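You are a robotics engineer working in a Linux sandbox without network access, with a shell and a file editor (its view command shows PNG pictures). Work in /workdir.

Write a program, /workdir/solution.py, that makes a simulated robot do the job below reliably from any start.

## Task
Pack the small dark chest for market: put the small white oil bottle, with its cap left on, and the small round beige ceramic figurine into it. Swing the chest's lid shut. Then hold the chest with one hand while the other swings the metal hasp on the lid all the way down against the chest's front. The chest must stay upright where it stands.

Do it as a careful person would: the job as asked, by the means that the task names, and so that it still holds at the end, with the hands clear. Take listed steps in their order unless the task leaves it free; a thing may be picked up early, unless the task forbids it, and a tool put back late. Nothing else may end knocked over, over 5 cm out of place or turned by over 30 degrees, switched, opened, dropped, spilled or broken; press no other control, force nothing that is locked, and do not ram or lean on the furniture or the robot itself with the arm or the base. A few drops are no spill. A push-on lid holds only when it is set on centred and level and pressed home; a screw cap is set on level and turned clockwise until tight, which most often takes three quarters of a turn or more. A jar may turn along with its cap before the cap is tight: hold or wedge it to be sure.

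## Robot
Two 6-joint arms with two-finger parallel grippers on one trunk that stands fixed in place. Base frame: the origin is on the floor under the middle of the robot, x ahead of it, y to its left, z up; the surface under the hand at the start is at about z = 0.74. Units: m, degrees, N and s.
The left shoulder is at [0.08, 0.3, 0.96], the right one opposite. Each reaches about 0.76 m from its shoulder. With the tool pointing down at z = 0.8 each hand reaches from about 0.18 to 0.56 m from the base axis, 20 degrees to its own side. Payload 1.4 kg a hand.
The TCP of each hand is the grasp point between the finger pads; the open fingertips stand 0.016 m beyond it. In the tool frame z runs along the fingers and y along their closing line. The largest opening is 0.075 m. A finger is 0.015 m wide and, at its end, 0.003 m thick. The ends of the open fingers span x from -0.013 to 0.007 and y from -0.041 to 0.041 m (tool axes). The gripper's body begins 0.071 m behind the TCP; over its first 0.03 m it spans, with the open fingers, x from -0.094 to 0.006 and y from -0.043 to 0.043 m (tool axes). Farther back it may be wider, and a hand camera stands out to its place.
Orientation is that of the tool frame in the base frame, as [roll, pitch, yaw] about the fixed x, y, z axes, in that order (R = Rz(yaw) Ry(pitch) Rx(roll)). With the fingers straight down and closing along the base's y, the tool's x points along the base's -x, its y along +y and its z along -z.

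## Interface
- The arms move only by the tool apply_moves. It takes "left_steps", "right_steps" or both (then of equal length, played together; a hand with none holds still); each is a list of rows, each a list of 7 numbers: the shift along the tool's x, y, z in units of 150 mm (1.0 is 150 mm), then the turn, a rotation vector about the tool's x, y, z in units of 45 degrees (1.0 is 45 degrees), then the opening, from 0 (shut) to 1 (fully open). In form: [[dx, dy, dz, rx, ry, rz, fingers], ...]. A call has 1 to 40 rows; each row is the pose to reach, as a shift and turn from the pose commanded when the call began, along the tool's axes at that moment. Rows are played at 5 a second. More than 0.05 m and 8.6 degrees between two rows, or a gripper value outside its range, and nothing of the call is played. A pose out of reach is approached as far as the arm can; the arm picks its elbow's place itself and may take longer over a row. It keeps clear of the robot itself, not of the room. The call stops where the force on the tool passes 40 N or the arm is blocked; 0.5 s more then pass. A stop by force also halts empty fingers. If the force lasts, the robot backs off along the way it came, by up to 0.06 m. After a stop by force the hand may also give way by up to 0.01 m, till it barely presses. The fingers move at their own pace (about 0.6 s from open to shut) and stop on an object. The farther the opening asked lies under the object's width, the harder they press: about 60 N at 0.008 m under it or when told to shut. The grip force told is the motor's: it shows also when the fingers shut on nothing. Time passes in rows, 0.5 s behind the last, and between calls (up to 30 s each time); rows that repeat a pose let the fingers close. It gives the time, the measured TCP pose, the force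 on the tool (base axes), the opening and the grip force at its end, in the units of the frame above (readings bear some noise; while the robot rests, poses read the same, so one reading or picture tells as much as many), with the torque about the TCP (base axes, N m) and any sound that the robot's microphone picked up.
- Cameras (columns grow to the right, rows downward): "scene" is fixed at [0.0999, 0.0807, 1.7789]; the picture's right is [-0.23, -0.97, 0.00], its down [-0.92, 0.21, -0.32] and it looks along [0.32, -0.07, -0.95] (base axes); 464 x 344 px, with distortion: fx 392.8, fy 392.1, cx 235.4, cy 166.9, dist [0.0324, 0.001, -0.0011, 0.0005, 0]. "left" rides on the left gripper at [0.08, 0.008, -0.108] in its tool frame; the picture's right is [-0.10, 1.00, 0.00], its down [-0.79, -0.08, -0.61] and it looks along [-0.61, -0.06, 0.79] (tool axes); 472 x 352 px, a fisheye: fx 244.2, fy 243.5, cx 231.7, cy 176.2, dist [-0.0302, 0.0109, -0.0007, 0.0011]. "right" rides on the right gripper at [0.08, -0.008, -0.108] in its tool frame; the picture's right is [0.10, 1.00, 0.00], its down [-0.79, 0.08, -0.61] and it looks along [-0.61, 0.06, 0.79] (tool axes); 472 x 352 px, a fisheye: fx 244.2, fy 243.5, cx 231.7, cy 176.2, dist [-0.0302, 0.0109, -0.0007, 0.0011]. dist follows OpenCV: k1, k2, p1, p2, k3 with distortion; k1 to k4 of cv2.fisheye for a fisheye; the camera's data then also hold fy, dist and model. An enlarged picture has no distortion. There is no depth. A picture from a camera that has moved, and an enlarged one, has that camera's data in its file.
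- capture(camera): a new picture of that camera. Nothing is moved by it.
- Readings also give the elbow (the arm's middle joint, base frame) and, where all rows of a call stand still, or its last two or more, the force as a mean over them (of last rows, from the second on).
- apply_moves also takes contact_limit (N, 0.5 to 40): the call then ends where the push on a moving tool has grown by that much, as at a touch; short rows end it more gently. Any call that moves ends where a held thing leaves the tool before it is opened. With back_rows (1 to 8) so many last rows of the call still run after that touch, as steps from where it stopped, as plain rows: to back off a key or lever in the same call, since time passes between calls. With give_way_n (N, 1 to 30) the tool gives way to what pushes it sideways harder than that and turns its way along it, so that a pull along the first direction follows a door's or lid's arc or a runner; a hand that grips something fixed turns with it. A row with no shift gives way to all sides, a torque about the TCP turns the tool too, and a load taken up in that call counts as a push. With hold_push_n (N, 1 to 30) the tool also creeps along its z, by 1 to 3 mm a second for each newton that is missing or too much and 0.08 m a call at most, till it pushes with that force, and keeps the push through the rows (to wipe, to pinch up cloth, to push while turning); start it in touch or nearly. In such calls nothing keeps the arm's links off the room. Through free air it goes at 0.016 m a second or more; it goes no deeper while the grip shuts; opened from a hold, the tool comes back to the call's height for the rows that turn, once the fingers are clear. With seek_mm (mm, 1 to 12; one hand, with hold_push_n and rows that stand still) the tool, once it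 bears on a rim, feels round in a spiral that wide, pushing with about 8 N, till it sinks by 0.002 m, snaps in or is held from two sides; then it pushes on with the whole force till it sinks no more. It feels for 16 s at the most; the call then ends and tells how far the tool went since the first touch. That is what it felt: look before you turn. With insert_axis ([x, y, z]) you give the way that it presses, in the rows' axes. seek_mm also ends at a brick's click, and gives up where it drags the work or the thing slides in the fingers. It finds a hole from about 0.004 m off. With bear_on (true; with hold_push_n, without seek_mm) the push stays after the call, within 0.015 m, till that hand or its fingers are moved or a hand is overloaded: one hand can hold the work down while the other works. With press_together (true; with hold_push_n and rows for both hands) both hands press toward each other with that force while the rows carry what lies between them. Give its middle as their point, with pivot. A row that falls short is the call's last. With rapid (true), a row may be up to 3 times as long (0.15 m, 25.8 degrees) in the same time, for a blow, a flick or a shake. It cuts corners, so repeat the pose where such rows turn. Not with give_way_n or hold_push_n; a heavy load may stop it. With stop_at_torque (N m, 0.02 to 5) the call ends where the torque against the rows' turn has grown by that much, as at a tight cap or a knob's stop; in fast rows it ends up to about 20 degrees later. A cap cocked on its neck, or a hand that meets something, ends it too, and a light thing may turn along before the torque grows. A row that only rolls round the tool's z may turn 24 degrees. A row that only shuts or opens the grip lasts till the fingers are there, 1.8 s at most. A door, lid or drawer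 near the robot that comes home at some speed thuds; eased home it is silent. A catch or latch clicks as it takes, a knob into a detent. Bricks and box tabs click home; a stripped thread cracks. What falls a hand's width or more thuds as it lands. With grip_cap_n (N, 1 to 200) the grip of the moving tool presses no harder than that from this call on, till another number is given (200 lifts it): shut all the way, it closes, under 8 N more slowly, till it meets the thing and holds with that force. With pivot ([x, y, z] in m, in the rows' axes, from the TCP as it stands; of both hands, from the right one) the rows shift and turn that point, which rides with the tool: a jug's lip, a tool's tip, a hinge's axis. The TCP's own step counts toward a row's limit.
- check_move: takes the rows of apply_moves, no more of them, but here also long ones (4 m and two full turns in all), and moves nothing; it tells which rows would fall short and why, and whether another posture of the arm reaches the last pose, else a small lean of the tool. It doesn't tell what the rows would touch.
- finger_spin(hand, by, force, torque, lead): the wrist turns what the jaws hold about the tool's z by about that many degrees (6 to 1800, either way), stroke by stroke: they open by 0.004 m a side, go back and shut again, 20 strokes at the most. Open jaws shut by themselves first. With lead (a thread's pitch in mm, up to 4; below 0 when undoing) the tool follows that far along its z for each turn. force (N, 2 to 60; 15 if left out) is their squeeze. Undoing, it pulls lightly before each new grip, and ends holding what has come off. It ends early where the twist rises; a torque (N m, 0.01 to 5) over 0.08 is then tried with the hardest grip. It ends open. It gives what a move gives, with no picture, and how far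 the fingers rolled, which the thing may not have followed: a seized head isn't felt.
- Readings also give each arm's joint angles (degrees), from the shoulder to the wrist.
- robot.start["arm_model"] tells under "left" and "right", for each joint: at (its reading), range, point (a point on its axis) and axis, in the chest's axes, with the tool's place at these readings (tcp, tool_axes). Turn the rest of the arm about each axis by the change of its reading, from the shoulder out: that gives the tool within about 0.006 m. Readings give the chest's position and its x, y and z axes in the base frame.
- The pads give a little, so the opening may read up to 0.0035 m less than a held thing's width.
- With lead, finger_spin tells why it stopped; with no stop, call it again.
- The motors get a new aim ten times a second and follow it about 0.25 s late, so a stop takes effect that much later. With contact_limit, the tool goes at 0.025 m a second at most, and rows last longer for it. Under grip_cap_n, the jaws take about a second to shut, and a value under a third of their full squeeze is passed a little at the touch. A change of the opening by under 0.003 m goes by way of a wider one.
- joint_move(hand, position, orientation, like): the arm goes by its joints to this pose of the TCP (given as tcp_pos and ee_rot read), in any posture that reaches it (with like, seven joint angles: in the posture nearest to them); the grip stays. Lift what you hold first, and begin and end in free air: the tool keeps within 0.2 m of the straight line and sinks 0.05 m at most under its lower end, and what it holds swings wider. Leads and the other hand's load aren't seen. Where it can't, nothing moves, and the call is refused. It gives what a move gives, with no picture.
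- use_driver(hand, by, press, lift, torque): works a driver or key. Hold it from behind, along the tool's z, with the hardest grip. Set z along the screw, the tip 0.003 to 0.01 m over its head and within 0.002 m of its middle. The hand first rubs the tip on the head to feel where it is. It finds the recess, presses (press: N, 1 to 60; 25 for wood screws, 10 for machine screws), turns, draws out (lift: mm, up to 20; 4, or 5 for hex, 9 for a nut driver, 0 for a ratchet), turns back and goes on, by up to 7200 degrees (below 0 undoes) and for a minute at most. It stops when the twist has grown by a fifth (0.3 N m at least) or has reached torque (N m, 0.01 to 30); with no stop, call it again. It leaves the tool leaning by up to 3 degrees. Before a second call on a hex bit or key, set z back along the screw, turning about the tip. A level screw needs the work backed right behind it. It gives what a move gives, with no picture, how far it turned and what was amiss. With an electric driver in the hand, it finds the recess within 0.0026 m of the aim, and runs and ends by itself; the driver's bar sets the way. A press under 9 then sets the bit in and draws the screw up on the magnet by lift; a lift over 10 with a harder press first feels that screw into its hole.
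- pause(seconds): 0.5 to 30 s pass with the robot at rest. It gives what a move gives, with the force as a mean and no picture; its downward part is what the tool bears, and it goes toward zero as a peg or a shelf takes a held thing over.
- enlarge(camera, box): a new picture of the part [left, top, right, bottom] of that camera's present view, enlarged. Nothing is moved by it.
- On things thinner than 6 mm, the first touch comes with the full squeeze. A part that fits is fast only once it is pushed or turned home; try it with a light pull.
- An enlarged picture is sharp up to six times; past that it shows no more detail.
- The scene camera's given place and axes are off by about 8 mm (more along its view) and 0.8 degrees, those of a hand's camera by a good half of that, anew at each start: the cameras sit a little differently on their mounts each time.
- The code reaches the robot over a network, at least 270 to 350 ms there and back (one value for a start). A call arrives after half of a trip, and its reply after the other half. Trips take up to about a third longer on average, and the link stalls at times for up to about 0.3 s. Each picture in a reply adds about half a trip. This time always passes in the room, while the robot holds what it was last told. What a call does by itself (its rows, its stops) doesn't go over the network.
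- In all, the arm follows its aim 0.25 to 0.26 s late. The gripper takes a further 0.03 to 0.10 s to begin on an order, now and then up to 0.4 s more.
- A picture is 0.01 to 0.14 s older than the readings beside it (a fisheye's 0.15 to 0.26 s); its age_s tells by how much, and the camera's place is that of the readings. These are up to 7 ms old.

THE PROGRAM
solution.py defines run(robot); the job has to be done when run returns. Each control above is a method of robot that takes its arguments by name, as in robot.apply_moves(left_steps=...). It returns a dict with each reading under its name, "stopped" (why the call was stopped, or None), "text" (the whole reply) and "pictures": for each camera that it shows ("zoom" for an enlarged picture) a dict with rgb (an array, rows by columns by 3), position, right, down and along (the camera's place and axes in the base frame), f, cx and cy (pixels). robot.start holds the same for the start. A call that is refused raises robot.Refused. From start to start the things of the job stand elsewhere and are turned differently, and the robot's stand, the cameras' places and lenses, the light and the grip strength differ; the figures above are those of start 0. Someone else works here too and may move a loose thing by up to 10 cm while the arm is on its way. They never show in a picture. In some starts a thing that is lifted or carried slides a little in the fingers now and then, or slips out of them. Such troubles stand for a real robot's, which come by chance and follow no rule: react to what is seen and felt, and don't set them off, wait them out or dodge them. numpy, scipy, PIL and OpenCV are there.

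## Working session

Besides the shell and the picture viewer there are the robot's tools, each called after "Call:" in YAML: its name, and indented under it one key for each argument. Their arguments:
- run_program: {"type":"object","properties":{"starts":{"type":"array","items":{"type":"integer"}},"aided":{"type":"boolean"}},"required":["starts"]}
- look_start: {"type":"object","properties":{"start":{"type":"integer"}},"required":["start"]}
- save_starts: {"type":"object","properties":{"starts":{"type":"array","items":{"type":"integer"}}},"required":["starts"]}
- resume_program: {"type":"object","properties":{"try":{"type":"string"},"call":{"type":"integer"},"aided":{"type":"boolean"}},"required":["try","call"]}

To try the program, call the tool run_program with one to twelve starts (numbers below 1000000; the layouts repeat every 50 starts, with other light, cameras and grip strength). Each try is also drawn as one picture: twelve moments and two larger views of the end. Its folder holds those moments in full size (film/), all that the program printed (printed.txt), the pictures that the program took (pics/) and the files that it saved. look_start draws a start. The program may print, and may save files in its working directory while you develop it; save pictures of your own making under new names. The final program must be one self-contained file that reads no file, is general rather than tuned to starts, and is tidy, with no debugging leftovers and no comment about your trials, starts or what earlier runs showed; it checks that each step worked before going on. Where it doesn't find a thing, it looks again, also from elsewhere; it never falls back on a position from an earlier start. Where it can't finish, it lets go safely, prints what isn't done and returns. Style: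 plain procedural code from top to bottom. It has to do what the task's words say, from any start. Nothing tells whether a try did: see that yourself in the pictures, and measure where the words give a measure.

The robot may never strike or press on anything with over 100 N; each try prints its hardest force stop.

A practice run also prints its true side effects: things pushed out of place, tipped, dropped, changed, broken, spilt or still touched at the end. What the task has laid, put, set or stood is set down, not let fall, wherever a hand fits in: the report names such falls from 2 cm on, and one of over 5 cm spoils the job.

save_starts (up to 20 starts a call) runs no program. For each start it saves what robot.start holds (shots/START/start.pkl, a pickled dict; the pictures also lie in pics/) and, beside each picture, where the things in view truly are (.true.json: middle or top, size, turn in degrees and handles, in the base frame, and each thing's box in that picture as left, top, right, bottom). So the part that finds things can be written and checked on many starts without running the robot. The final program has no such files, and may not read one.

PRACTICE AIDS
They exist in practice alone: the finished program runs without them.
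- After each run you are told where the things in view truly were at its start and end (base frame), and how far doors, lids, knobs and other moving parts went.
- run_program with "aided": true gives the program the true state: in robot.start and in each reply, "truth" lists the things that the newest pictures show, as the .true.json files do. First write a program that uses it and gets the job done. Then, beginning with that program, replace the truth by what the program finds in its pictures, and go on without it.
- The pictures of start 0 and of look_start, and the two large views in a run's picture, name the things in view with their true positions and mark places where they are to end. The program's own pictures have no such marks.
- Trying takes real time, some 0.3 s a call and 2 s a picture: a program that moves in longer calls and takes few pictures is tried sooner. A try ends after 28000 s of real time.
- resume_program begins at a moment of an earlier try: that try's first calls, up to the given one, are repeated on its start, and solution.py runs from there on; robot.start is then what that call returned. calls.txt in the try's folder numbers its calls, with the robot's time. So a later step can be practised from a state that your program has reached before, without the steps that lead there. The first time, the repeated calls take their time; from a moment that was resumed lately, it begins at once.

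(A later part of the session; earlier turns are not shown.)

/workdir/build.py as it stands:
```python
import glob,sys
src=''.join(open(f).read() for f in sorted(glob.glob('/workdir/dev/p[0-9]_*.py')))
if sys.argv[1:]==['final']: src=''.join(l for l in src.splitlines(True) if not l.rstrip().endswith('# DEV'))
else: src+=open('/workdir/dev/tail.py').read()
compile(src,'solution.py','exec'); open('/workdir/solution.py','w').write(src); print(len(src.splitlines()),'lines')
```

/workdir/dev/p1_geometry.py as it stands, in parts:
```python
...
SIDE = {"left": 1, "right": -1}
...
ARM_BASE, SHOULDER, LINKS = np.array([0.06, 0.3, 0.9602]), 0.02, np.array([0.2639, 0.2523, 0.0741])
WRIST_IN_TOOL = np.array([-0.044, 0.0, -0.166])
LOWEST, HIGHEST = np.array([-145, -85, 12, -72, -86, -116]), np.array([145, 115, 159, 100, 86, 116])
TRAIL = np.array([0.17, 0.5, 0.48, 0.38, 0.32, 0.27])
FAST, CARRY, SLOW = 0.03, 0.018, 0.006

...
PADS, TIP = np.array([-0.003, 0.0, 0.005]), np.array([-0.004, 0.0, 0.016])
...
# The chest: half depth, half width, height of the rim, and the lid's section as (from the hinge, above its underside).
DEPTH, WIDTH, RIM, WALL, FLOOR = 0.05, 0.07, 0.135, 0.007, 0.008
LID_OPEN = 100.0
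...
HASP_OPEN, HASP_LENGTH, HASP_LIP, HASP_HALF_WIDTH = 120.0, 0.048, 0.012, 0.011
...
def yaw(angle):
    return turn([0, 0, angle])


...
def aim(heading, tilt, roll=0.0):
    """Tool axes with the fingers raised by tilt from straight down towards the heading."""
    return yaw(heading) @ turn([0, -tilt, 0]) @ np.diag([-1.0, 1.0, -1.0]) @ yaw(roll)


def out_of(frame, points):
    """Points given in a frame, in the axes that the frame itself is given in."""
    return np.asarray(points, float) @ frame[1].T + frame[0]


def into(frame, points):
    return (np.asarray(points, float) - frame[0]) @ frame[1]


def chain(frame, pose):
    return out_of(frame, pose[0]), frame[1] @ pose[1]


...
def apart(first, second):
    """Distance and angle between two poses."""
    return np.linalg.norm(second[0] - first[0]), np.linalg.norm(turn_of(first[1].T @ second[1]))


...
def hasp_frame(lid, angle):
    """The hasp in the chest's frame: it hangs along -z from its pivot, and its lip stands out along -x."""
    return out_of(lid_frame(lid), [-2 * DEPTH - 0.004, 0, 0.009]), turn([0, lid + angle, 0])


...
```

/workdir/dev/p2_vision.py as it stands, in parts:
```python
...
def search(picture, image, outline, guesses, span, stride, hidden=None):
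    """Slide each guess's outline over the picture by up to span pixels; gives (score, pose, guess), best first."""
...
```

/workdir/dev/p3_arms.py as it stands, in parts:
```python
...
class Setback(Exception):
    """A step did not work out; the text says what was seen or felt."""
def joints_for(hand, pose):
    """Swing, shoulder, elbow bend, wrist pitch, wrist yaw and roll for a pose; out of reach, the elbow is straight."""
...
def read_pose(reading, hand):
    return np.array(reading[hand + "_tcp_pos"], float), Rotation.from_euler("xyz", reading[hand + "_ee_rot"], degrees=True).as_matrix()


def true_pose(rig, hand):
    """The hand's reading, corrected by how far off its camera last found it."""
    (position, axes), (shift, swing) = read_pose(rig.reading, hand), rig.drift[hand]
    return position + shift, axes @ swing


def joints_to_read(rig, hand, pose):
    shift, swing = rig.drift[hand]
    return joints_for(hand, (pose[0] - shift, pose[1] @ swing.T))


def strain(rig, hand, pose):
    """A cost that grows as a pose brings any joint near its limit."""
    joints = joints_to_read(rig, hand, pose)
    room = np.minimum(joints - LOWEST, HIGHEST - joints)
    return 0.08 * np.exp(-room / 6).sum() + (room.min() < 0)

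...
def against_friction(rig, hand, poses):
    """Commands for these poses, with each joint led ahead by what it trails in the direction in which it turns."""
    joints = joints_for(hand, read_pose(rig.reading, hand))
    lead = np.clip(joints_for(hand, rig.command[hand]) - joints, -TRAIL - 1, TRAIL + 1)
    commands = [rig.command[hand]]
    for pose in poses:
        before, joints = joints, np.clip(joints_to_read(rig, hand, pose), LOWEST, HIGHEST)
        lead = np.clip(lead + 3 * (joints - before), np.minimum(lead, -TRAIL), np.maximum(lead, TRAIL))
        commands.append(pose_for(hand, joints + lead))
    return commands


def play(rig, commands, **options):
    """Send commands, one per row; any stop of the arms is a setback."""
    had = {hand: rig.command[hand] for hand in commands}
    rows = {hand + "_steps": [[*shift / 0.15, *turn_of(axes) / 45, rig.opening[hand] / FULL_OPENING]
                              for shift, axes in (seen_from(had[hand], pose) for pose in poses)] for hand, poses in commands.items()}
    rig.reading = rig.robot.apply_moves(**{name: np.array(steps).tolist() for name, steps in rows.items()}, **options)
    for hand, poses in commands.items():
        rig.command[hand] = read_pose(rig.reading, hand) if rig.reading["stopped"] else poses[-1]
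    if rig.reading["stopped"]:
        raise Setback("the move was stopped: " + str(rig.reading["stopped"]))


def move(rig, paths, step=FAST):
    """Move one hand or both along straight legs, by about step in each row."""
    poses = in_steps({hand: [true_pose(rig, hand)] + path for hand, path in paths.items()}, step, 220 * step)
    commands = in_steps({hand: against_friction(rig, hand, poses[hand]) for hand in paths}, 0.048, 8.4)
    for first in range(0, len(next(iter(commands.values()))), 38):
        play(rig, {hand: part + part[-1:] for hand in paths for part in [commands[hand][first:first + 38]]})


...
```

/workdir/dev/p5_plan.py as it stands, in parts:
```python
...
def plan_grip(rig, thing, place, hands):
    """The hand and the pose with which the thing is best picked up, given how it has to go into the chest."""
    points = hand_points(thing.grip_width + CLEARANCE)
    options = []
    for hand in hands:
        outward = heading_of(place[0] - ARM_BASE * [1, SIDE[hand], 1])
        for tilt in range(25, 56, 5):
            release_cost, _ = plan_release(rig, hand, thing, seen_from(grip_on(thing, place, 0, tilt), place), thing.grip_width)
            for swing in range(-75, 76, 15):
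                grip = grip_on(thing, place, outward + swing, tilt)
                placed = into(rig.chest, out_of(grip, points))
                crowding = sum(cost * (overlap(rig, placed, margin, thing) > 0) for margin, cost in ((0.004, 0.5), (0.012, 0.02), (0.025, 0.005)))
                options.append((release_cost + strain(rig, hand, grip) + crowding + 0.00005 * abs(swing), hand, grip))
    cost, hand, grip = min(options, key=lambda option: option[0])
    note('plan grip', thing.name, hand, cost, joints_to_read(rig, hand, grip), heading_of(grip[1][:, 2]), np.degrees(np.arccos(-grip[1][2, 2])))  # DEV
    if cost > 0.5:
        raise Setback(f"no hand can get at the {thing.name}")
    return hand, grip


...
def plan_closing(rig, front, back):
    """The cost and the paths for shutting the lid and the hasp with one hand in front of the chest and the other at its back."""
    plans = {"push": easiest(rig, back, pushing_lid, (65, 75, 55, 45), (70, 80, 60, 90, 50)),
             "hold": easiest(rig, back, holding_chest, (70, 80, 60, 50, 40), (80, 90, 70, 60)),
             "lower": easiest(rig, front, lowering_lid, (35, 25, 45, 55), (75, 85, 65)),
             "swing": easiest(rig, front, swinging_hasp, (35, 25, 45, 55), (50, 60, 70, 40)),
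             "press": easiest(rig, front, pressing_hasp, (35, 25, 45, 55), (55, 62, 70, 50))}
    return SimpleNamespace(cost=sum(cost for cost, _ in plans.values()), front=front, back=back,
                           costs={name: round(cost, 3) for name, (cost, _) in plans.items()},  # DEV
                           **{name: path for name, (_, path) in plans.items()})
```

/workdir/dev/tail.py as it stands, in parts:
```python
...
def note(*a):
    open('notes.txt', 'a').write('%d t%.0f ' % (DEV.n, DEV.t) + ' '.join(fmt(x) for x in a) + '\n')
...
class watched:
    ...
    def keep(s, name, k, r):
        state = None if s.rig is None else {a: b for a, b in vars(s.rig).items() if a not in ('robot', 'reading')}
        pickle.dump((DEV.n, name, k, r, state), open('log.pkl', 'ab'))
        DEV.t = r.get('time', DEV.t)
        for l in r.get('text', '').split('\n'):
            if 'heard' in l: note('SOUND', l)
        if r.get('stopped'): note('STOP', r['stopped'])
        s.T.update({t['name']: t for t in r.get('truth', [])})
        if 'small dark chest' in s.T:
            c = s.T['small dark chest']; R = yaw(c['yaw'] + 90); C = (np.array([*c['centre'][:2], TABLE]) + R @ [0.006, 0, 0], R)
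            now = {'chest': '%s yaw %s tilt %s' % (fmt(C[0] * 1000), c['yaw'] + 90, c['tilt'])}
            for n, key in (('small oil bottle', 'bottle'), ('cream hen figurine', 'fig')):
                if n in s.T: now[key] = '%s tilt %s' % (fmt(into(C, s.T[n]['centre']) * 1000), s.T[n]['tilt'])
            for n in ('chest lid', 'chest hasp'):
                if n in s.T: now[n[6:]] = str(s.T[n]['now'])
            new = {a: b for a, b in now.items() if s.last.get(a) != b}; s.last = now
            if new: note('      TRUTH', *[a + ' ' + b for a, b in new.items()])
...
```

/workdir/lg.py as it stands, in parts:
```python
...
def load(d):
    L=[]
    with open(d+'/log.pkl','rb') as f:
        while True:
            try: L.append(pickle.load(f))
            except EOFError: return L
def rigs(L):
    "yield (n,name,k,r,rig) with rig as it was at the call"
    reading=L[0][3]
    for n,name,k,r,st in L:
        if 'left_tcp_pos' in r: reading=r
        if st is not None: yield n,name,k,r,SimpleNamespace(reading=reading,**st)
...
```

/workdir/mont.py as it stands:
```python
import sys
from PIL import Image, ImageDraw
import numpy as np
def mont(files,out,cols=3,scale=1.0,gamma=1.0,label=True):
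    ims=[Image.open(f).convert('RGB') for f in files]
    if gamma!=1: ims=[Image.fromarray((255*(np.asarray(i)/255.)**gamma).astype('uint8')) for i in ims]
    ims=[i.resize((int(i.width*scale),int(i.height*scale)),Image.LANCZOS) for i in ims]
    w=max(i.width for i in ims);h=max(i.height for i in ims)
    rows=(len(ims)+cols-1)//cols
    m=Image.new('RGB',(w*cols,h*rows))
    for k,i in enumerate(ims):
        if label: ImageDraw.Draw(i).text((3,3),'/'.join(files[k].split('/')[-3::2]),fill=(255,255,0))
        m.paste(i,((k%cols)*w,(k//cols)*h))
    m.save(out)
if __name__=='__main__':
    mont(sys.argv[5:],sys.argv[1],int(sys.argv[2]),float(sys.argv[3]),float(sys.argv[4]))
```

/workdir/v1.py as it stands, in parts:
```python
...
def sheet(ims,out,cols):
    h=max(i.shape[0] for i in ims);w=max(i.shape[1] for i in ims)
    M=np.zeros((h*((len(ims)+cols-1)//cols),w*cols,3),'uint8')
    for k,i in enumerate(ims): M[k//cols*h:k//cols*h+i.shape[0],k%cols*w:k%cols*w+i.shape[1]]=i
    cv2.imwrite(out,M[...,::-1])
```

```bash
cd /workdir; python3 - <<'EOF'
from v1 import *
import re
D=pickle.load(open('runs/013_start1/probe.pkl','rb'))
B=[]
for y,z,hd,t,xs,txt in D:
    m=re.search(r'\(row (\d+): ([^;]*); short by ([\d.]+) m and ([\d.]+)',txt)
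    if not m: print(y,z,hd,t,txt[:80]); continue
    k=int(m[1]); x=xs[k-1]+float(m[3]); P=(np.array([x,y,z]),aim(hd,t)); q=joints_for('right',P)
    W=out_of(P,WRIST_IN_TOOL); W0=W-LINKS[2]*(yaw(q[0])@[np.sin(np.radians(q[1:4].sum())),0,np.cos(np.radians(q[1:4].sum()))])
    if 'body' in m[2] and k>1: B.append(P)
    if 'body' in m[2]: print(y,z,hd,t,'row',k,m[2][-12:],'x %.3f'%x,'wrist',W.round(3),'w0',W0.round(3),'cam',out_of(P,[.08,0,-.108]).round(3),q.round())
    else: print(y,z,hd,t,'row',k,m[2][:30],q.round())
pickle.dump(B,open('body.pkl','wb'))
EOF
```

```text
-0.12 0.8 10 30 row 15 robot's body x 0.312 wrist [ 0.268 -0.128  0.966] w0 [ 0.242 -0.149  1.032] cam [ 0.191 -0.141  0.854] [ 40.  10. 128.  15. -14.  26.]
-0.12 0.8 10 60 row 13 robot's body x 0.321 wrist [ 0.201 -0.141  0.921] w0 [ 0.161 -0.186  0.965] cam [ 0.189 -0.143  0.785] [ 48.  18. 150. -42. -33.  22.]
-0.12 0.8 10 80 row 1 joint 4 at its end (1 is at th [ 34.  48. 135. -82. -23.   4.]
-0.12 0.8 35 50 row 16 robot's body x 0.296 wrist [ 0.216 -0.177  0.94 ] w0 [ 0.171 -0.212  0.988] cam [ 0.187 -0.197  0.808] [ 38.   6. 152. -28.  -3.   2.]
-0.12 0.8 35 80 row 1 joint 4 at its end (1 is at th [ 19.  48. 135. -82.  16.  -3.]
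-0.12 0.8 60 30 row 23 robot's body x 0.239 wrist [ 0.217 -0.159  0.966] w0 [ 0.19  -0.183  1.031] cam [ 0.177 -0.227  0.854] [ 42.  -2. 142.  11.   9. -16.]
-0.12 0.8 60 55 row 22 joint 3 at its end (1 is at th [ 32.   5. 162. -39.  23. -17.]
-0.12 0.8 60 80 row 3 joint 4 at its end (1 is at th [  9.  46. 135. -75.  50. -12.]
-0.12 0.8 80 60 row 23 robot's body x 0.236 wrist [ 0.215 -0.24   0.921] w0 [ 0.169 -0.258  0.976] cam [ 0.213 -0.252  0.785] [ 21.   8. 158. -28.  48. -40.]
-0.12 0.88 10 30 every row is in reach
-0.12 0.88 10 60 row 14 robot's body x 0.318 wrist [ 0.199 -0.141  1.001] w0 [ 0.159 -0.186  1.045] cam [ 0.187 -0.143  0.865] [ 49. -11. 145.  -7. -33.  22.]
-0.12 0.88 10 80 row 15 robot's body x 0.311 wrist [ 0.158 -0.147  0.952] w0 [ 0.119 -0.208  0.971] cam [ 0.193 -0.141  0.82 ] [ 57.  10. 160. -66. -47.  11.]
-0.12 0.88 35 50 row 25 robot's body x 0.223 wrist [ 0.142 -0.177  1.02 ] w0 [ 0.112 -0.223  1.07 ] cam [ 0.113 -0.197  0.888] [ 56. -37. 151.  18. -16.  14.]
-0.12 0.88 35 80 row 11 joint 3, 4 at its end (1 is at [ 31.  14. 162. -75.   4.  -1.]
-0.12 0.88 60 30 row 31 robot's body x 0.176 wrist [ 0.154 -0.159  1.046] w0 [ 0.133 -0.19   1.11 ] cam [ 0.114 -0.227  0.934] [ 56. -29. 138.  41.   2.  -3.]
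-0.12 0.88 60 55 row 30 robot's body x 0.184 wrist [ 0.129 -0.216  1.011] w0 [ 0.091 -0.263  1.054] cam [ 0.117 -0.236  0.876] [ 51. -56. 158.  23.   8.  -5.]
-0.12 0.88 60 80 row 15 joint 3 at its end (1 is at th [ 15.  10. 162. -68.  44. -10.]
-0.12 0.88 80 60 row 29 robot's body x 0.192 wrist [ 0.171 -0.24   1.001] w0 [ 0.123 -0.266  1.052] cam [ 0.169 -0.252  0.865] [ 28. -43. 157.  19.  43. -32.]
-0.12 1.0 10 30 every row is in reach
-0.12 1.0 10 60 row 37 joint 4 at its end (1 is at th [110. -18. 112. 102. -59. 109.]
-0.12 1.0 10 80 row 31 joint 4, 6 at its end (1 is at [106. -14. 123. 100. -79. 119.]
-0.12 1.0 35 50 every row is in reach
-0.12 1.0 35 80 row 38 joint 4 at its end (1 is at th [130. -26. 129. 102. -79. 115.]
-0.12 1.0 60 30 every row is in reach
-0.12 1.0 60 55 row 30 robot's body x 0.182 wrist [ 0.127 -0.216  1.131] w0 [ 0.089 -0.263  1.174] cam [ 0.115 -0.236  0.996] [ 51. -55. 131.  50.   7.  -5.]
-0.12 1.0 60 80 row 30 robot's body x 0.179 wrist [ 0.102 -0.255  1.072] w0 [ 0.052 -0.309  1.085] cam [ 0.119 -0.224  0.94 ] [ 47. -85. 151.  34.  13.  -2.]
-0.12 1.0 80 60 row 34 robot's body x 0.147 wrist [ 0.126 -0.24   1.121] w0 [ 0.082 -0.28   1.165] cam [ 0.124 -0.252  0.985] [ 42. -61. 133.  54.  32. -21.]
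0.0 0.8 10 30 row 15 robot's body x 0.312 wrist [ 0.268 -0.008  0.966] w0 [ 0.251 -0.031  1.034] cam [ 0.191 -0.021  0.854] [ 55.  26. 104.  28. -21.  40.]
0.0 0.8 10 60 row 13 robot's body x 0.322 wrist [ 0.202 -0.021  0.921] w0 [ 0.178 -0.069  0.972] cam [ 0.19  -0.023  0.785] [ 63.  27. 125. -18. -44.  34.]
0.0 0.8 10 80 row 5 robot's body x 0.391 wrist [ 0.238 -0.027  0.872] w0 [ 0.198 -0.087  0.891] cam [ 0.273 -0.021  0.74 ] [ 57.  47. 124. -66. -46.  11.]
0.0 0.8 35 50 row 16 robot's body x 0.296 wrist [ 0.216 -0.057  0.94 ] w0 [ 0.186 -0.103  0.99 ] cam [ 0.187 -0.077  0.808] [ 57.  20. 131. -18. -17.  15.]
0.0 0.8 35 80 row 3 joint 4 at its end (1 is at th [ 43.  48. 128. -76.  -8.   1.]
0.0 0.8 60 30 row 23 robot's body x 0.238 wrist [ 0.216 -0.039  0.966] w0 [ 0.197 -0.071  1.03 ] cam [ 0.176 -0.107  0.854] [ 59.  16. 120.  13.   0.  -1.]
0.0 0.8 60 55 row 22 robot's body x 0.247 wrist [ 0.192 -0.096  0.931] w0 [ 0.159 -0.147  0.974] cam [ 0.18  -0.116  0.796] [ 57.  17. 143. -36.   2.  -2.]
0.0 0.8 60 80 row 5 joint 4 at its end (1 is at th [ 33.  48. 129. -75.  27.  -5.]
0.0 0.8 80 60 row 23 robot's body x 0.236 wrist [ 0.215 -0.12   0.921] w0 [ 0.175 -0.167  0.962] cam [ 0.213 -0.132  0.785] [ 49.  21. 145. -42.  26. -17.]
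0.0 0.88 10 30 row 38 robot's body x 0.116 wrist [ 0.072 -0.008  1.046] w0 [ 0.072 -0.017  1.119] cam [-0.005 -0.021  0.934] [ 88.   7. 107.  59. -29.  76.]
0.0 0.88 10 60 row 14 robot's body x 0.319 wrist [ 0.2   -0.021  1.001] w0 [ 0.176 -0.069  1.053] cam [ 0.188 -0.023  0.865] [ 63.  11. 121.   3. -44.  34.]
0.0 0.88 10 80 row 15 robot's body x 0.311 wrist [ 0.158 -0.027  0.952] w0 [ 0.134 -0.093  0.977] cam [ 0.193 -0.021  0.82 ] [ 70.  21. 134. -46. -59.  17.]
0.0 0.88 35 50 every row is in reach
0.0 0.88 35 80 row 17 robot's body x 0.288 wrist [ 0.16  -0.089  0.952] w0 [ 0.129 -0.155  0.967] cam [ 0.189 -0.069  0.82 ] [ 65.  18. 148. -65. -29.   6.]
0.0 0.88 60 30 every row is in reach
0.0 0.88 60 55 every row is in reach
0.0 0.88 60 80 row 23 robot's body x 0.241 wrist [ 0.163 -0.135  0.952] w0 [ 0.124 -0.197  0.965] cam [ 0.181 -0.104  0.82 ] [ 58.  15. 157. -72.   2.  -0.]
0.0 0.88 80 60 row 29 robot's body x 0.192 wrist [ 0.171 -0.12   1.001] w0 [ 0.138 -0.174  1.04 ] cam [ 0.169 -0.132  0.865] [ 58. -11. 146. -13.  19. -11.]
0.0 1.0 10 30 row 38 robot's body x 0.116 wrist [ 0.072 -0.008  1.166] w0 [ 0.072 -0.017  1.239] cam [-0.005 -0.021  1.054] [ 88.   3.  84.  86. -29.  76.]
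0.0 1.0 10 60 row 34 robot's body x 0.146 wrist [ 0.027 -0.021  1.121] w0 [ 0.027 -0.028  1.195] cam [ 0.015 -0.023  0.985] [ 97.   1.  96.  78. -60.  84.]
0.0 1.0 10 80 row 31 robot's body x 0.176 wrist [ 0.023 -0.027  1.072] w0 [ 0.025 -0.043  1.145] cam [ 0.058 -0.021  0.94 ] [ 98.   0. 108.  59. -80.  78.]
0.0 1.0 35 50 every row is in reach
0.0 1.0 35 80 row 37 robot's body x 0.124 wrist [-0.004 -0.089  1.072] w0 [ 0.015 -0.151  1.109] cam [ 0.025 -0.069  0.94 ] [107. -22. 134.   7. -69.  28.]
0.0 1.0 60 30 every row is in reach
0.0 1.0 60 55 every row is in reach
0.0 1.0 60 80 every row is in reach
0.0 1.0 80 60 every row is in reach
0.1 0.8 10 30 row 14 robot's body x 0.312 wrist [0.268 0.092 0.966] w0 [0.257 0.07  1.036] cam [0.191 0.079 0.854] [ 62.  42.  76.  42. -23.  48.]
0.1 0.8 10 60 row 13 robot's body x 0.323 wrist [0.203 0.079 0.921] w0 [0.186 0.033 0.977] cam [0.191 0.077 0.785] [ 69.  39.  99.   0. -48.  40.]
0.1 0.8 10 80 row 7 robot's body x 0.376 wrist [0.223 0.073 0.872] w0 [0.194 0.008 0.895] cam [0.258 0.079 0.74 ] [ 66.  52. 103. -47. -55.  15.]
0.1 0.8 35 50 row 16 robot's body x 0.296 wrist [0.216 0.043 0.94 ] w0 [ 0.194 -0.005  0.992] cam [0.187 0.023 0.808] [ 66.  32. 107.  -5. -23.  21.]
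0.1 0.8 35 80 row 8 robot's body x 0.365 wrist [0.238 0.011 0.872] w0 [ 0.202 -0.053  0.886] cam [0.267 0.031 0.74 ] [ 60.  50. 116. -64. -25.   5.]
0.1 0.8 60 30 row 23 robot's body x 0.239 wrist [0.217 0.061 0.966] w0 [0.202 0.027 1.03 ] cam [ 0.177 -0.007  0.854] [67. 31. 96. 22. -3.  6.]
0.1 0.8 60 55 row 22 robot's body x 0.246 wrist [0.191 0.004 0.931] w0 [ 0.167 -0.052  0.974] cam [ 0.179 -0.016  0.796] [ 67.  28. 122. -25.  -5.   4.]
0.1 0.8 60 80 row 13 robot's body x 0.321 wrist [ 0.243 -0.035  0.872] w0 [ 0.202 -0.095  0.885] cam [ 0.261 -0.004  0.74 ] [ 55.  48. 124. -73.   5.  -1.]
0.1 0.8 80 60 row 23 robot's body x 0.236 wrist [ 0.215 -0.02   0.921] w0 [ 0.184 -0.075  0.96 ] cam [ 0.213 -0.032  0.785] [ 61.  30. 125. -34.  16. -10.]
0.1 0.88 10 30 every row is in reach
0.1 0.88 10 60 row 14 robot's body x 0.319 wrist [0.2   0.079 1.001] w0 [0.183 0.033 1.057] cam [0.188 0.077 0.865] [ 70.  28.  95.  16. -48.  41.]
0.1 0.88 10 80 row 15 robot's body x 0.312 wrist [0.159 0.073 0.952] w0 [0.141 0.007 0.981] cam [0.194 0.079 0.82 ] [ 75.  33. 109. -30. -63.  21.]
0.1 0.88 35 50 row 38 robot's body x 0.114 wrist [0.034 0.043 1.02 ] w0 [0.036 0.005 1.084] cam [0.005 0.023 0.888] [ 94.  15. 106.  28. -41.  47.]
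0.1 0.88 35 80 row 17 robot's body x 0.288 wrist [0.16  0.011 0.952] w0 [ 0.138 -0.058  0.968] cam [0.189 0.031 0.82 ] [ 72.  28. 126. -51. -36.   7.]
0.1 0.88 60 30 every row is in reach
0.1 0.88 60 55 every row is in reach
0.1 0.88 60 80 row 23 robot's body x 0.241 wrist [ 0.163 -0.035  0.952] w0 [ 0.137 -0.103  0.965] cam [ 0.181 -0.004  0.82 ] [ 69.  23. 137. -60.  -9.   2.]
0.1 0.88 80 60 row 29 robot's body x 0.192 wrist [ 0.171 -0.02   1.001] w0 [ 0.147 -0.079  1.039] cam [ 0.169 -0.032  0.865] [ 68.   9. 127. -16.  10.  -6.]
0.1 1.0 10 30 row 1 the arm can't take that pose f [ 50.  59.   0.  97. -19.  36.]
0.1 1.0 10 60 row 37 robot's body x 0.125 wrist [0.005 0.079 1.121] w0 [0.006 0.075 1.195] cam [-0.007  0.077  0.985] [ 98.  24.  68.  85. -60.  86.]
0.1 1.0 10 80 row 32 robot's body x 0.166 wrist [0.013 0.073 1.072] w0 [0.016 0.053 1.144] cam [0.048 0.079 0.94 ] [ 97.  20.  84.  60. -80.  74.]
0.1 1.0 35 50 row 38 robot's body x 0.114 wrist [0.034 0.043 1.14 ] w0 [0.036 0.005 1.204] cam [0.005 0.023 1.008] [ 94.   7.  87.  55. -41.  47.]
0.1 1.0 35 80 row 34 robot's body x 0.143 wrist [0.016 0.011 1.072] w0 [ 0.026 -0.058  1.099] cam [0.045 0.031 0.94 ] [ 98.   1. 118.  -8. -61.  19.]
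0.1 1.0 60 30 every row is in reach
0.1 1.0 60 55 every row is in reach
0.1 1.0 60 80 every row is in reach
0.1 1.0 80 60 every row is in reach
0.2 0.8 10 30 row 1 the arm can't take that pose f [ 55.  82.   0.  75. -21.  41.]
0.2 0.8 10 60 row 13 robot's body x 0.322 wrist [0.202 0.179 0.921] w0 [0.189 0.135 0.98 ] cam [0.19  0.177 0.785] [ 73.  56.  65.  21. -51.  45.]
0.2 0.8 10 80 row 9 robot's body x 0.360 wrist [0.207 0.173 0.872] w0 [0.186 0.107 0.899] cam [0.242 0.179 0.74 ] [ 73.  62.  75. -26. -61.  19.]
0.2 0.8 35 50 row 16 robot's body x 0.296 wrist [0.216 0.143 0.94 ] w0 [0.198 0.095 0.994] cam [0.187 0.123 0.808] [ 71.  47.  79.  10. -27.  25.]
0.2 0.8 35 80 row 9 robot's body x 0.355 wrist [0.227 0.111 0.872] w0 [0.2   0.043 0.887] cam [0.256 0.131 0.74 ] [ 68.  57.  92. -47. -32.   6.]
0.2 0.8 60 30 row 1 the arm is stretched [54. 82.  0. 68.  3. -6.]
0.2 0.8 60 55 row 22 robot's body x 0.246 wrist [0.191 0.104 0.931] w0 [0.173 0.047 0.974] cam [0.179 0.084 0.796] [ 72.  41.  96. -12. -10.   7.]
0.2 0.8 60 80 row 15 robot's body x 0.312 wrist [0.234 0.065 0.872] w0 [ 0.203 -0.001  0.885] cam [0.252 0.096 0.74 ] [ 65.  54. 103. -57.  -4.   1.]
0.2 0.8 80 60 row 23 robot's body x 0.236 wrist [0.215 0.08  0.921] w0 [0.191 0.021 0.959] cam [0.213 0.068 0.785] [ 68.  41. 102. -22.  11.  -6.]
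0.2 0.88 10 30 row 1 the arm can't take that pose f [ 53.  75.   0.  82. -20.  39.]
0.2 0.88 10 60 row 14 robot's body x 0.319 wrist [0.2   0.179 1.001] w0 [0.187 0.136 1.06 ] cam [0.188 0.177 0.865] [ 74.  47.  61.  34. -51.  45.]
0.2 0.88 10 80 row 15 robot's body x 0.311 wrist [0.158 0.173 0.952] w0 [0.144 0.107 0.984] cam [0.193 0.179 0.82 ] [ 78.  48.  80. -12. -66.  24.]
0.2 0.88 35 50 row 35 robot's body x 0.137 wrist [0.056 0.143 1.02 ] w0 [0.056 0.102 1.082] cam [0.027 0.123 0.888] [ 91.  34.  78.  34. -39.  43.]
0.2 0.88 35 80 row 17 robot's body x 0.288 wrist [0.16  0.111 0.952] w0 [0.143 0.041 0.969] cam [0.189 0.131 0.82 ] [ 76.  40. 100. -37. -41.   9.]
0.2 0.88 60 30 row 1 the arm can't take that pose f [52. 74.  0. 76.  4. -7.]
0.2 0.88 60 55 row 35 robot's body x 0.138 wrist [0.083 0.104 1.011] w0 [0.079 0.046 1.057] cam [0.071 0.084 0.876] [ 87.  26.  97.   4. -22.  16.]
0.2 0.88 60 80 row 23 robot's body x 0.241 wrist [0.163 0.065 0.952] w0 [ 0.143 -0.005  0.965] cam [0.181 0.096 0.82 ] [ 74.  35. 113. -47. -14.   3.]
0.2 0.88 80 60 row 29 robot's body x 0.193 wrist [0.172 0.08  1.001] w0 [0.154 0.019 1.038] cam [0.17  0.068 0.865] [ 74.  26. 103.  -9.   6.  -3.]
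0.2 1.0 10 30 row 1 the arm can't take that pose f [ 50.  65.   0.  91. -19.  36.]
0.2 1.0 10 60 row 24 the arm would meet the other a [ 84.  43.  39.  72. -56.  60.]
0.2 1.0 10 80 row 27 the arm would meet the other a [ 91.  36.  65.  37. -76.  47.]
0.2 1.0 35 50 every row is in reach
0.2 1.0 35 80 row 35 robot's body x 0.141 wrist [0.013 0.111 1.072] w0 [0.021 0.042 1.098] cam [0.042 0.131 0.94 ] [ 96.  21.  94.  -5. -60.  18.]
0.2 1.0 60 30 row 1 the arm can't take that pose f [ 48.  64.   0.  86.   6. -10.]
0.2 1.0 60 55 every row is in reach
0.2 1.0 60 80 every row is in reach
0.2 1.0 80 60 every row is in reach
```

```bash
cd /workdir; python3 - <<'EOF'
import re
def sub(f,a,b):
    s=open(f).read(); assert s.count(a)==1,(f,a,s.count(a)); open(f,'w').write(s.replace(a,b))
sub('dev/p1_geometry.py','0.05, 0.07, 0.135, 0.007, 0.008','0.05, 0.07, 0.135, 0.007, 0.007')
sub('dev/p1_geometry.py','''FAST, CARRY, SLOW''','''CAMERA_IN_TOOL, BODY_FRONT, BODY_TOP = np.array([0.08, 0.0, -0.108]), 0.2, 0.89
FAST, CARRY, SLOW''')
sub('dev/p3_arms.py','''def joints_to_read(rig, hand, pose):
    shift, swing = rig.drift[hand]
    return joints_for(hand, (pose[0] - shift, pose[1] @ swing.T))


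def strain(rig, hand, pose):
    """A cost that grows as a pose brings any joint near its limit."""
    joints = joints_to_read(rig, hand, pose)
    room = np.minimum(joints - LOWEST, HIGHEST - joints)
''','''def as_read(rig, hand, pose):
    """What the hand will read when it truly is at this pose."""
    shift, swing = rig.drift[hand]
    return pose[0] - shift, pose[1] @ swing.T


def strain(rig, hand, pose):
    """A cost that grows as a pose brings any joint near its limit or the hand's camera near the robot's body."""
    pose = as_read(rig, hand, pose)
    joints, camera = joints_for(hand, pose), out_of(pose, CAMERA_IN_TOOL)
    room = np.append(np.minimum(joints - LOWEST, HIGHEST - joints), 500 * max(camera[0] - BODY_FRONT, camera[2] - BODY_TOP))
''')
sub('dev/p3_arms.py','np.clip(joints_to_read(rig, hand, pose), LOWEST, HIGHEST)','np.clip(joints_for(hand, as_read(rig, hand, pose)), LOWEST, HIGHEST)')
sub('dev/p5_plan.py','joints_to_read(rig, hand, grip)','joints_for(hand, grip)')
sub('dev/p3_arms.py','''    for hand, poses in commands.items():
        rig.command[hand] = read_pose(rig.reading, hand) if rig.reading["stopped"] else poses[-1]
    if rig.reading["stopped"]:
        raise Setback("the move was stopped: " + str(rig.reading["stopped"]))
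''','''    trouble = rig.reading["stopped"]
    for hand, poses in commands.items():
        reached = read_pose(rig.reading, hand)
        fell_short = f"{hand} hand out of reach" in rig.reading["text"] and apart(reached, poses[-1])[0] > 0.012
        rig.command[hand] = reached if rig.reading["stopped"] or fell_short else poses[-1]
        if fell_short:
            trouble = f"the {hand} hand does not reach that far"
    if trouble:
        raise Setback(f"a move ended early: {trouble}")
''')
sub('dev/p3_arms.py','"""Send commands, one per row; any stop of the arms is a setback."""','"""Send commands, one per row; a move that is stopped or falls short is a setback."""')
sub('dev/tail.py',"if 'heard' in l: note('SOUND', l)","if 'heard' in l or 'out of reach' in l: note('SOUND', l[:250])")
sub('dev/p5_plan.py',"costs={name: round(cost, 3)","costs={name: round(float(cost), 3)")
EOF
cat > ed.py <<'EOF'
def sub(f,a,b):
    f='/workdir/dev/'+f if '/' not in f else f
    s=open(f).read(); assert s.count(a)==1,(f,a,s.count(a)); open(f,'w').write(s.replace(a,b))
EOF
python3 build.py; python3 - <<'EOF'
import sys; sys.path.insert(0,'/workdir')
from lg import *
L=load('/workdir/runs/012_start0')
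st=L[88][4]; 
pickle.dump((L[89][4],),open('/tmp/st.pkl','wb'))
src=open('/workdir/solution.py').read()
src+='''

def run(robot):
    robot = watched(robot)
    st = %r
    array=np.array
    rig = SimpleNamespace(robot=robot, reading=robot.start, chest=(np.array(st['chest'][0]),np.array(st['chest'][1])), lid=100, seen={}, load=None,
        command={h: tuple(map(np.array,v)) for h,v in st['command'].items()}, drift={h: tuple(map(np.array,v)) for h,v in st['drift'].items()}, mount={h: tuple(map(np.array,v)) for h,v in st['mount'].items()}, opening={h:0. for h in SIDE})
    robot.rig=rig
    robot.capture(camera='scene')
    for a in range(40,-11,-2):
        axes=aim(35,75); p=out_of(hasp_frame(a,HASP_OPEN),[0.002,0.002,-0.04])
        move(rig,{'right':[chain(rig.chest,(p-axes@TIP,axes))]},SLOW)
        note('at',a,into(rig.chest,true_pose(rig,'right')[0])*1000)
        if a%%8==0:
            robot.enlarge(camera='scene',box=[150,130,260,240])
''' % {k:({h:[x.tolist() for x in v] for h,v in L[89][4][k].items()} if k!='chest' else [x.tolist() for x in L[89][4][k]]) for k in ('chest','command','drift','mount')}
open('/workdir/solution.py','w').write(src)
EOF
```

```text
1055 lines
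```

Call:
resume_program:
  try: "runs/012_start0"
  call: 88
  aided: true

```text
start 0: the program ran to its end; ended at 210 s after 34 calls; force stops 0; side effects: none; picture: runs/014_start0/film.png
truly, at the start (base frame, m): cream hen figurine middle [0.372, 0.266, 0.777], turned -150.0 degrees; small dark chest middle [0.425, 0.097, 0.807], turned -97.0 degrees; small oil bottle middle [0.432, -0.106, 0.781], turned -90.0 degrees; chest lid middle [0.509, 0.087, 0.922], turned to 100.0 degrees (shut 0.0, open 100.0); chest hasp middle [0.53, 0.084, 1.0], turned to 120.0 degrees (shut 0.0, open 120.0); lid middle [0.432, -0.106, 0.818], turned -90.0 degrees; wire bow middle [0.648, 0.3, 0.75], turned -90.0 degrees; marker pen middle [0.63, -0.206, 0.749], turned -82.0 degrees; front end fondant slice middle [0.41, 0.735, 0.784], turned -90.0 degrees; second fondant slice middle [0.45, 0.735, 0.784], turned -90.0 degrees
truly, at the end (base frame, m): cream hen figurine middle [0.44, 0.107, 0.784], turned -152.0 degrees; small dark chest middle [0.423, 0.097, 0.807], turned -97.0 degrees; chest lid middle [0.429, 0.096, 0.896], turned to -0.0 degrees (shut 0.0, open 100.0); chest hasp middle [0.349, 0.106, 0.903], turned to 120.0 degrees (shut 0.0, open 120.0); lid middle [0.427, 0.055, 0.825], turned -151.0 degrees; wire bow middle [0.648, 0.3, 0.75], turned -90.0 degrees
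truly, parts that move: chest lid turns from 0 (shut) to 100 (open) degrees: 100 at the start, -0 to 100 on the way, -0 at the end; chest hasp turns from 0 (shut) to 120 (open) degrees: 120 at the start, 120 to 120 on the way, 120 at the end; taped carton front flap turns from 0 (shut) to 150 (open) degrees: -0 at the start, -0 to -0 on the way, -0 at the end
```

```bash
cd /workdir; cat runs/014_start0/notes.txt; ls runs/014_start0/pics; python3 mont.py /tmp/m.png 4 0.9 0.7 runs/014_start0/pics/*zoom.png
```

```text
0 t172       TRUTH chest [428.0 96.3 740.0] yaw -7.0 tilt 0 bottle [3.1 -41.2 48.0] tilt 0 fig [9.8 11.0 44.0] tilt 0 lid 44.5 hasp 120.0
2 t175       TRUTH lid 39.3
2 t175 at 40 [-53.1 -7.2 246.6]
4 t176       TRUTH lid 37.5
4 t176 at 38 [-57.0 -7.8 244.1]
5 t178       TRUTH lid 35.2
5 t178 at 36 [-61.5 -8.0 240.4]
6 t179       TRUTH lid 33.1
6 t179 at 34 [-65.4 -6.7 236.2]
7 t180       TRUTH lid 31.1
7 t180 at 32 [-68.0 -7.0 231.1]
9 t182       TRUTH lid 28.8
9 t182 at 30 [-71.3 -8.5 226.7]
10 t183       TRUTH lid 27.4
10 t183 at 28 [-74.6 -8.1 224.8]
11 t184       TRUTH lid 25.5
11 t184 at 26 [-77.3 -6.9 221.3]
12 t186       TRUTH lid 23.7
12 t186 at 24 [-80.1 -7.3 217.5]
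14 t187       TRUTH lid 22.0
14 t187 at 22 [-82.6 -7.5 213.8]
15 t189       TRUTH lid 19.3
15 t189 at 20 [-86.5 -7.5 208.0]
16 t190       TRUTH lid 18.2
16 t190 at 18 [-87.9 -7.4 205.6]
17 t191       TRUTH lid 16.1
17 t191 at 16 [-91.0 -7.3 200.6]
19 t193       TRUTH lid 13.9
19 t193 at 14 [-93.5 -6.8 195.4]
20 t194       TRUTH lid 12.0
20 t194 at 12 [-95.5 -6.8 191.3]
21 t195       TRUTH lid 9.3
21 t195 at 10 [-97.7 -7.7 185.3]
22 t197       TRUTH fig [10.8 11.1 44.0] tilt 0 lid 7.1
22 t197 at 8 [-100.3 -7.5 179.9]
24 t198       TRUTH chest [429.0 96.3 740.0] yaw -7.0 tilt 0 bottle [2.1 -41.3 48.0] tilt 0 fig [9.7 12.0 44.0] tilt 0 lid 6.5
24 t198 at 6 [-100.4 -6.8 178.2]
25 t200       TRUTH lid 3.8
25 t200 at 4 [-103.2 -6.6 171.4]
26 t201       TRUTH bottle [3.1 -41.2 48.0] tilt 0 lid 2.7
26 t201 at 2 [-102.5 -6.8 168.7]
27 t202 SOUND heard: thud
27 t202       TRUTH lid 0.3
27 t202 at 0 [-105.2 -6.2 162.8]
29 t204       TRUTH lid -0.0
29 t204 at -2 [-104.3 -7.1 160.8]
30 t205 at -4 [-103.9 -9.1 153.2]
31 t207 at -6 [-105.0 -8.0 148.2]
32 t208 at -8 [-105.5 -7.8 142.8]
34 t210 at -10 [-105.6 -7.9 138.2]
110_scene.json
110_scene.png
112_zoom.json
112_zoom.png
117_zoom.json
117_zoom.png
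123_zoom.json
123_zoom.png
128_zoom.json
128_zoom.png
134_zoom.json
134_zoom.png
139_zoom.json
139_zoom.png
145_zoom.json
145_zoom.png
```

View /tmp/m.png

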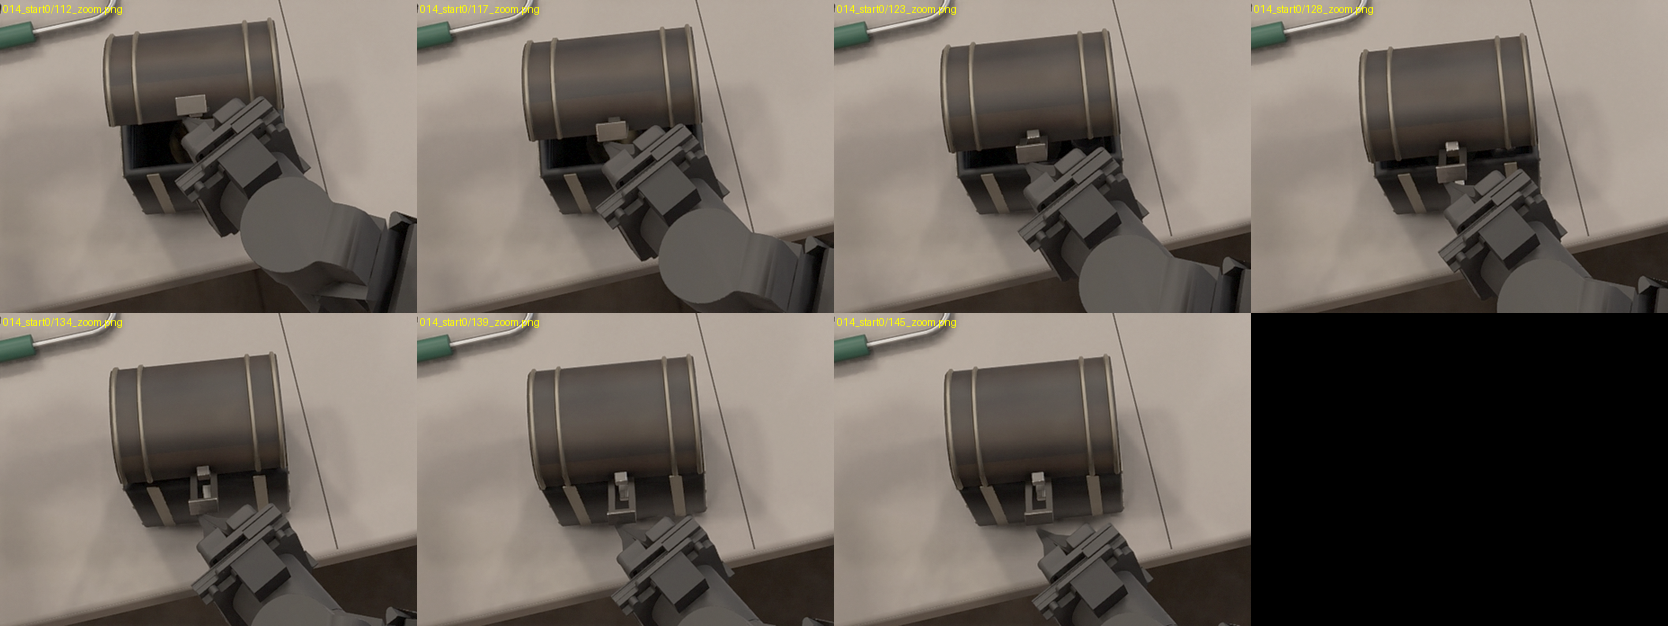

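```bash
cd /workdir; python3 - <<'EOF'
from lg import *
L=load('runs/012_start0')
ims=[]
for n,name,k,r,rig in rigs(L):
    if n in (27,29,32,34,64,70):
        p=r['pictures']['left']; ims.append(cv2.resize((255*(p['rgb']/255.)**.55).astype('uint8'),None,fx=1.3,fy=1.3,interpolation=cv2.INTER_CUBIC))
sheet(ims,'/tmp/m.png',3)
EOF
```

```text
(no output)
```

View /tmp/m.png

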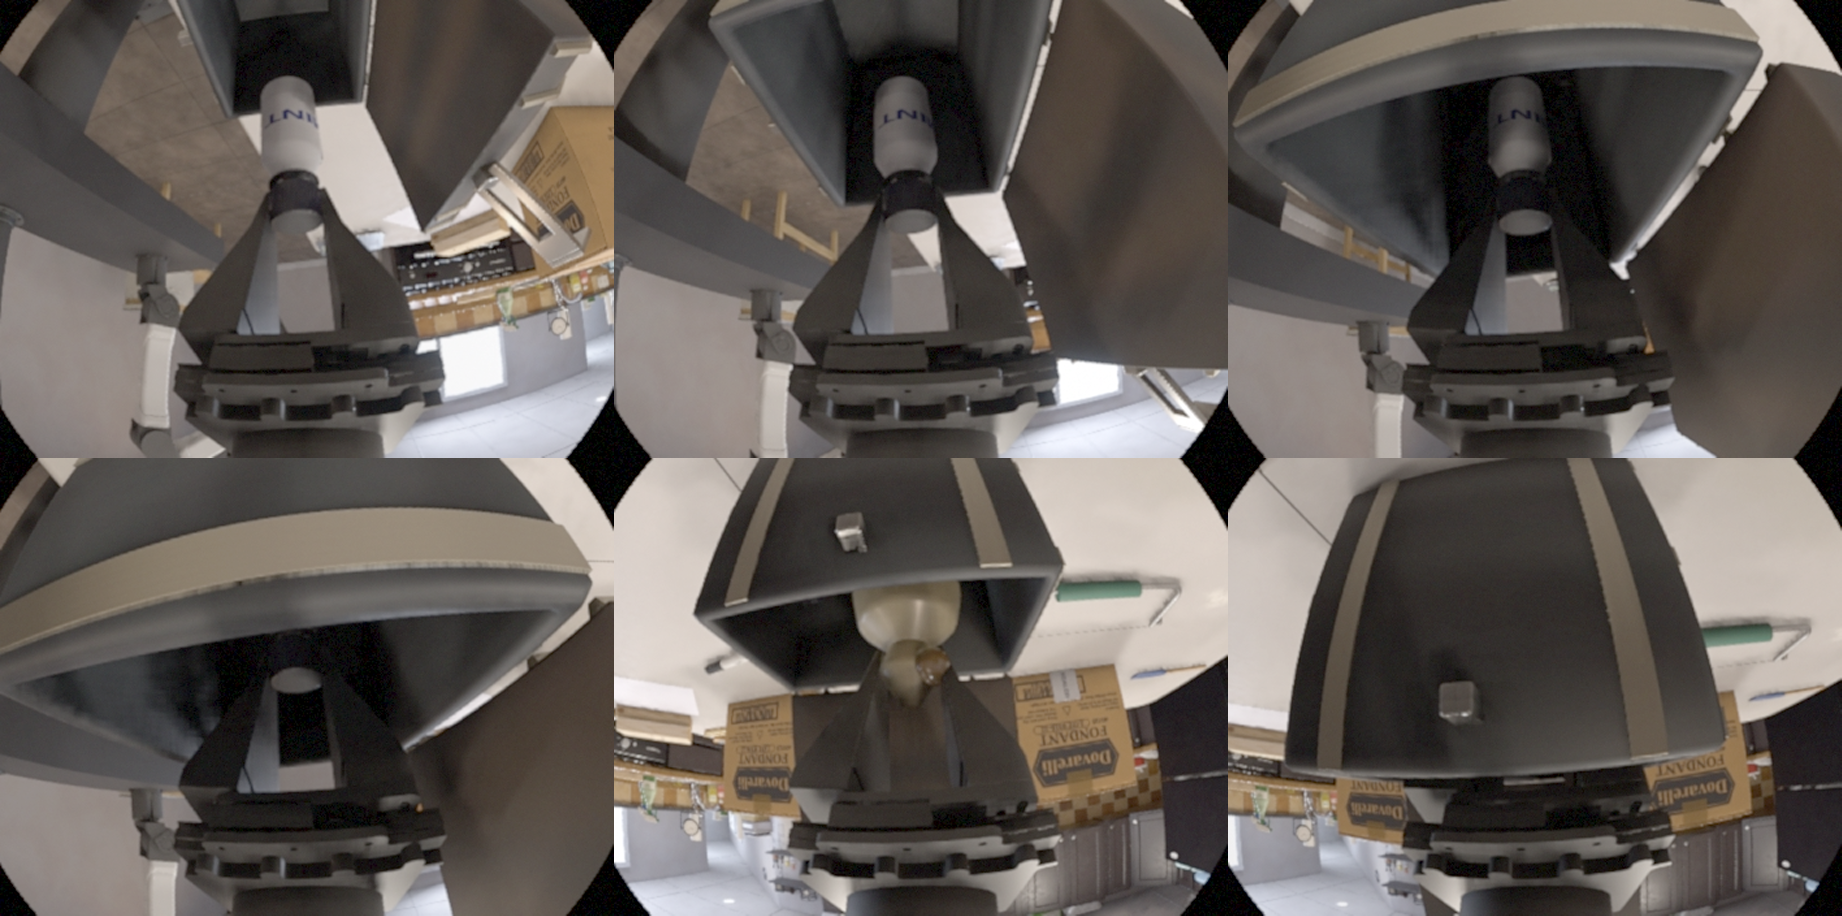

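```bash
cd /workdir; python3 - <<'EOF'
from lg import *
L=load('runs/012_start0')
ims=[]
for n,name,k,r,rig in rigs(L):
    if n in (4,41,77,94):
        p=r['pictures']['zoom']; ims.append((255*(p['rgb']/255.)**.55).astype('uint8')); print(p['rgb'].shape,p['f'])
sheet(ims,'/tmp/m.png',4)
EOF
```

```text
(348, 464, 3) 1167.4
(348, 464, 3) 1167.4
(348, 464, 3) 1167.4
(348, 464, 3) 1167.4
```

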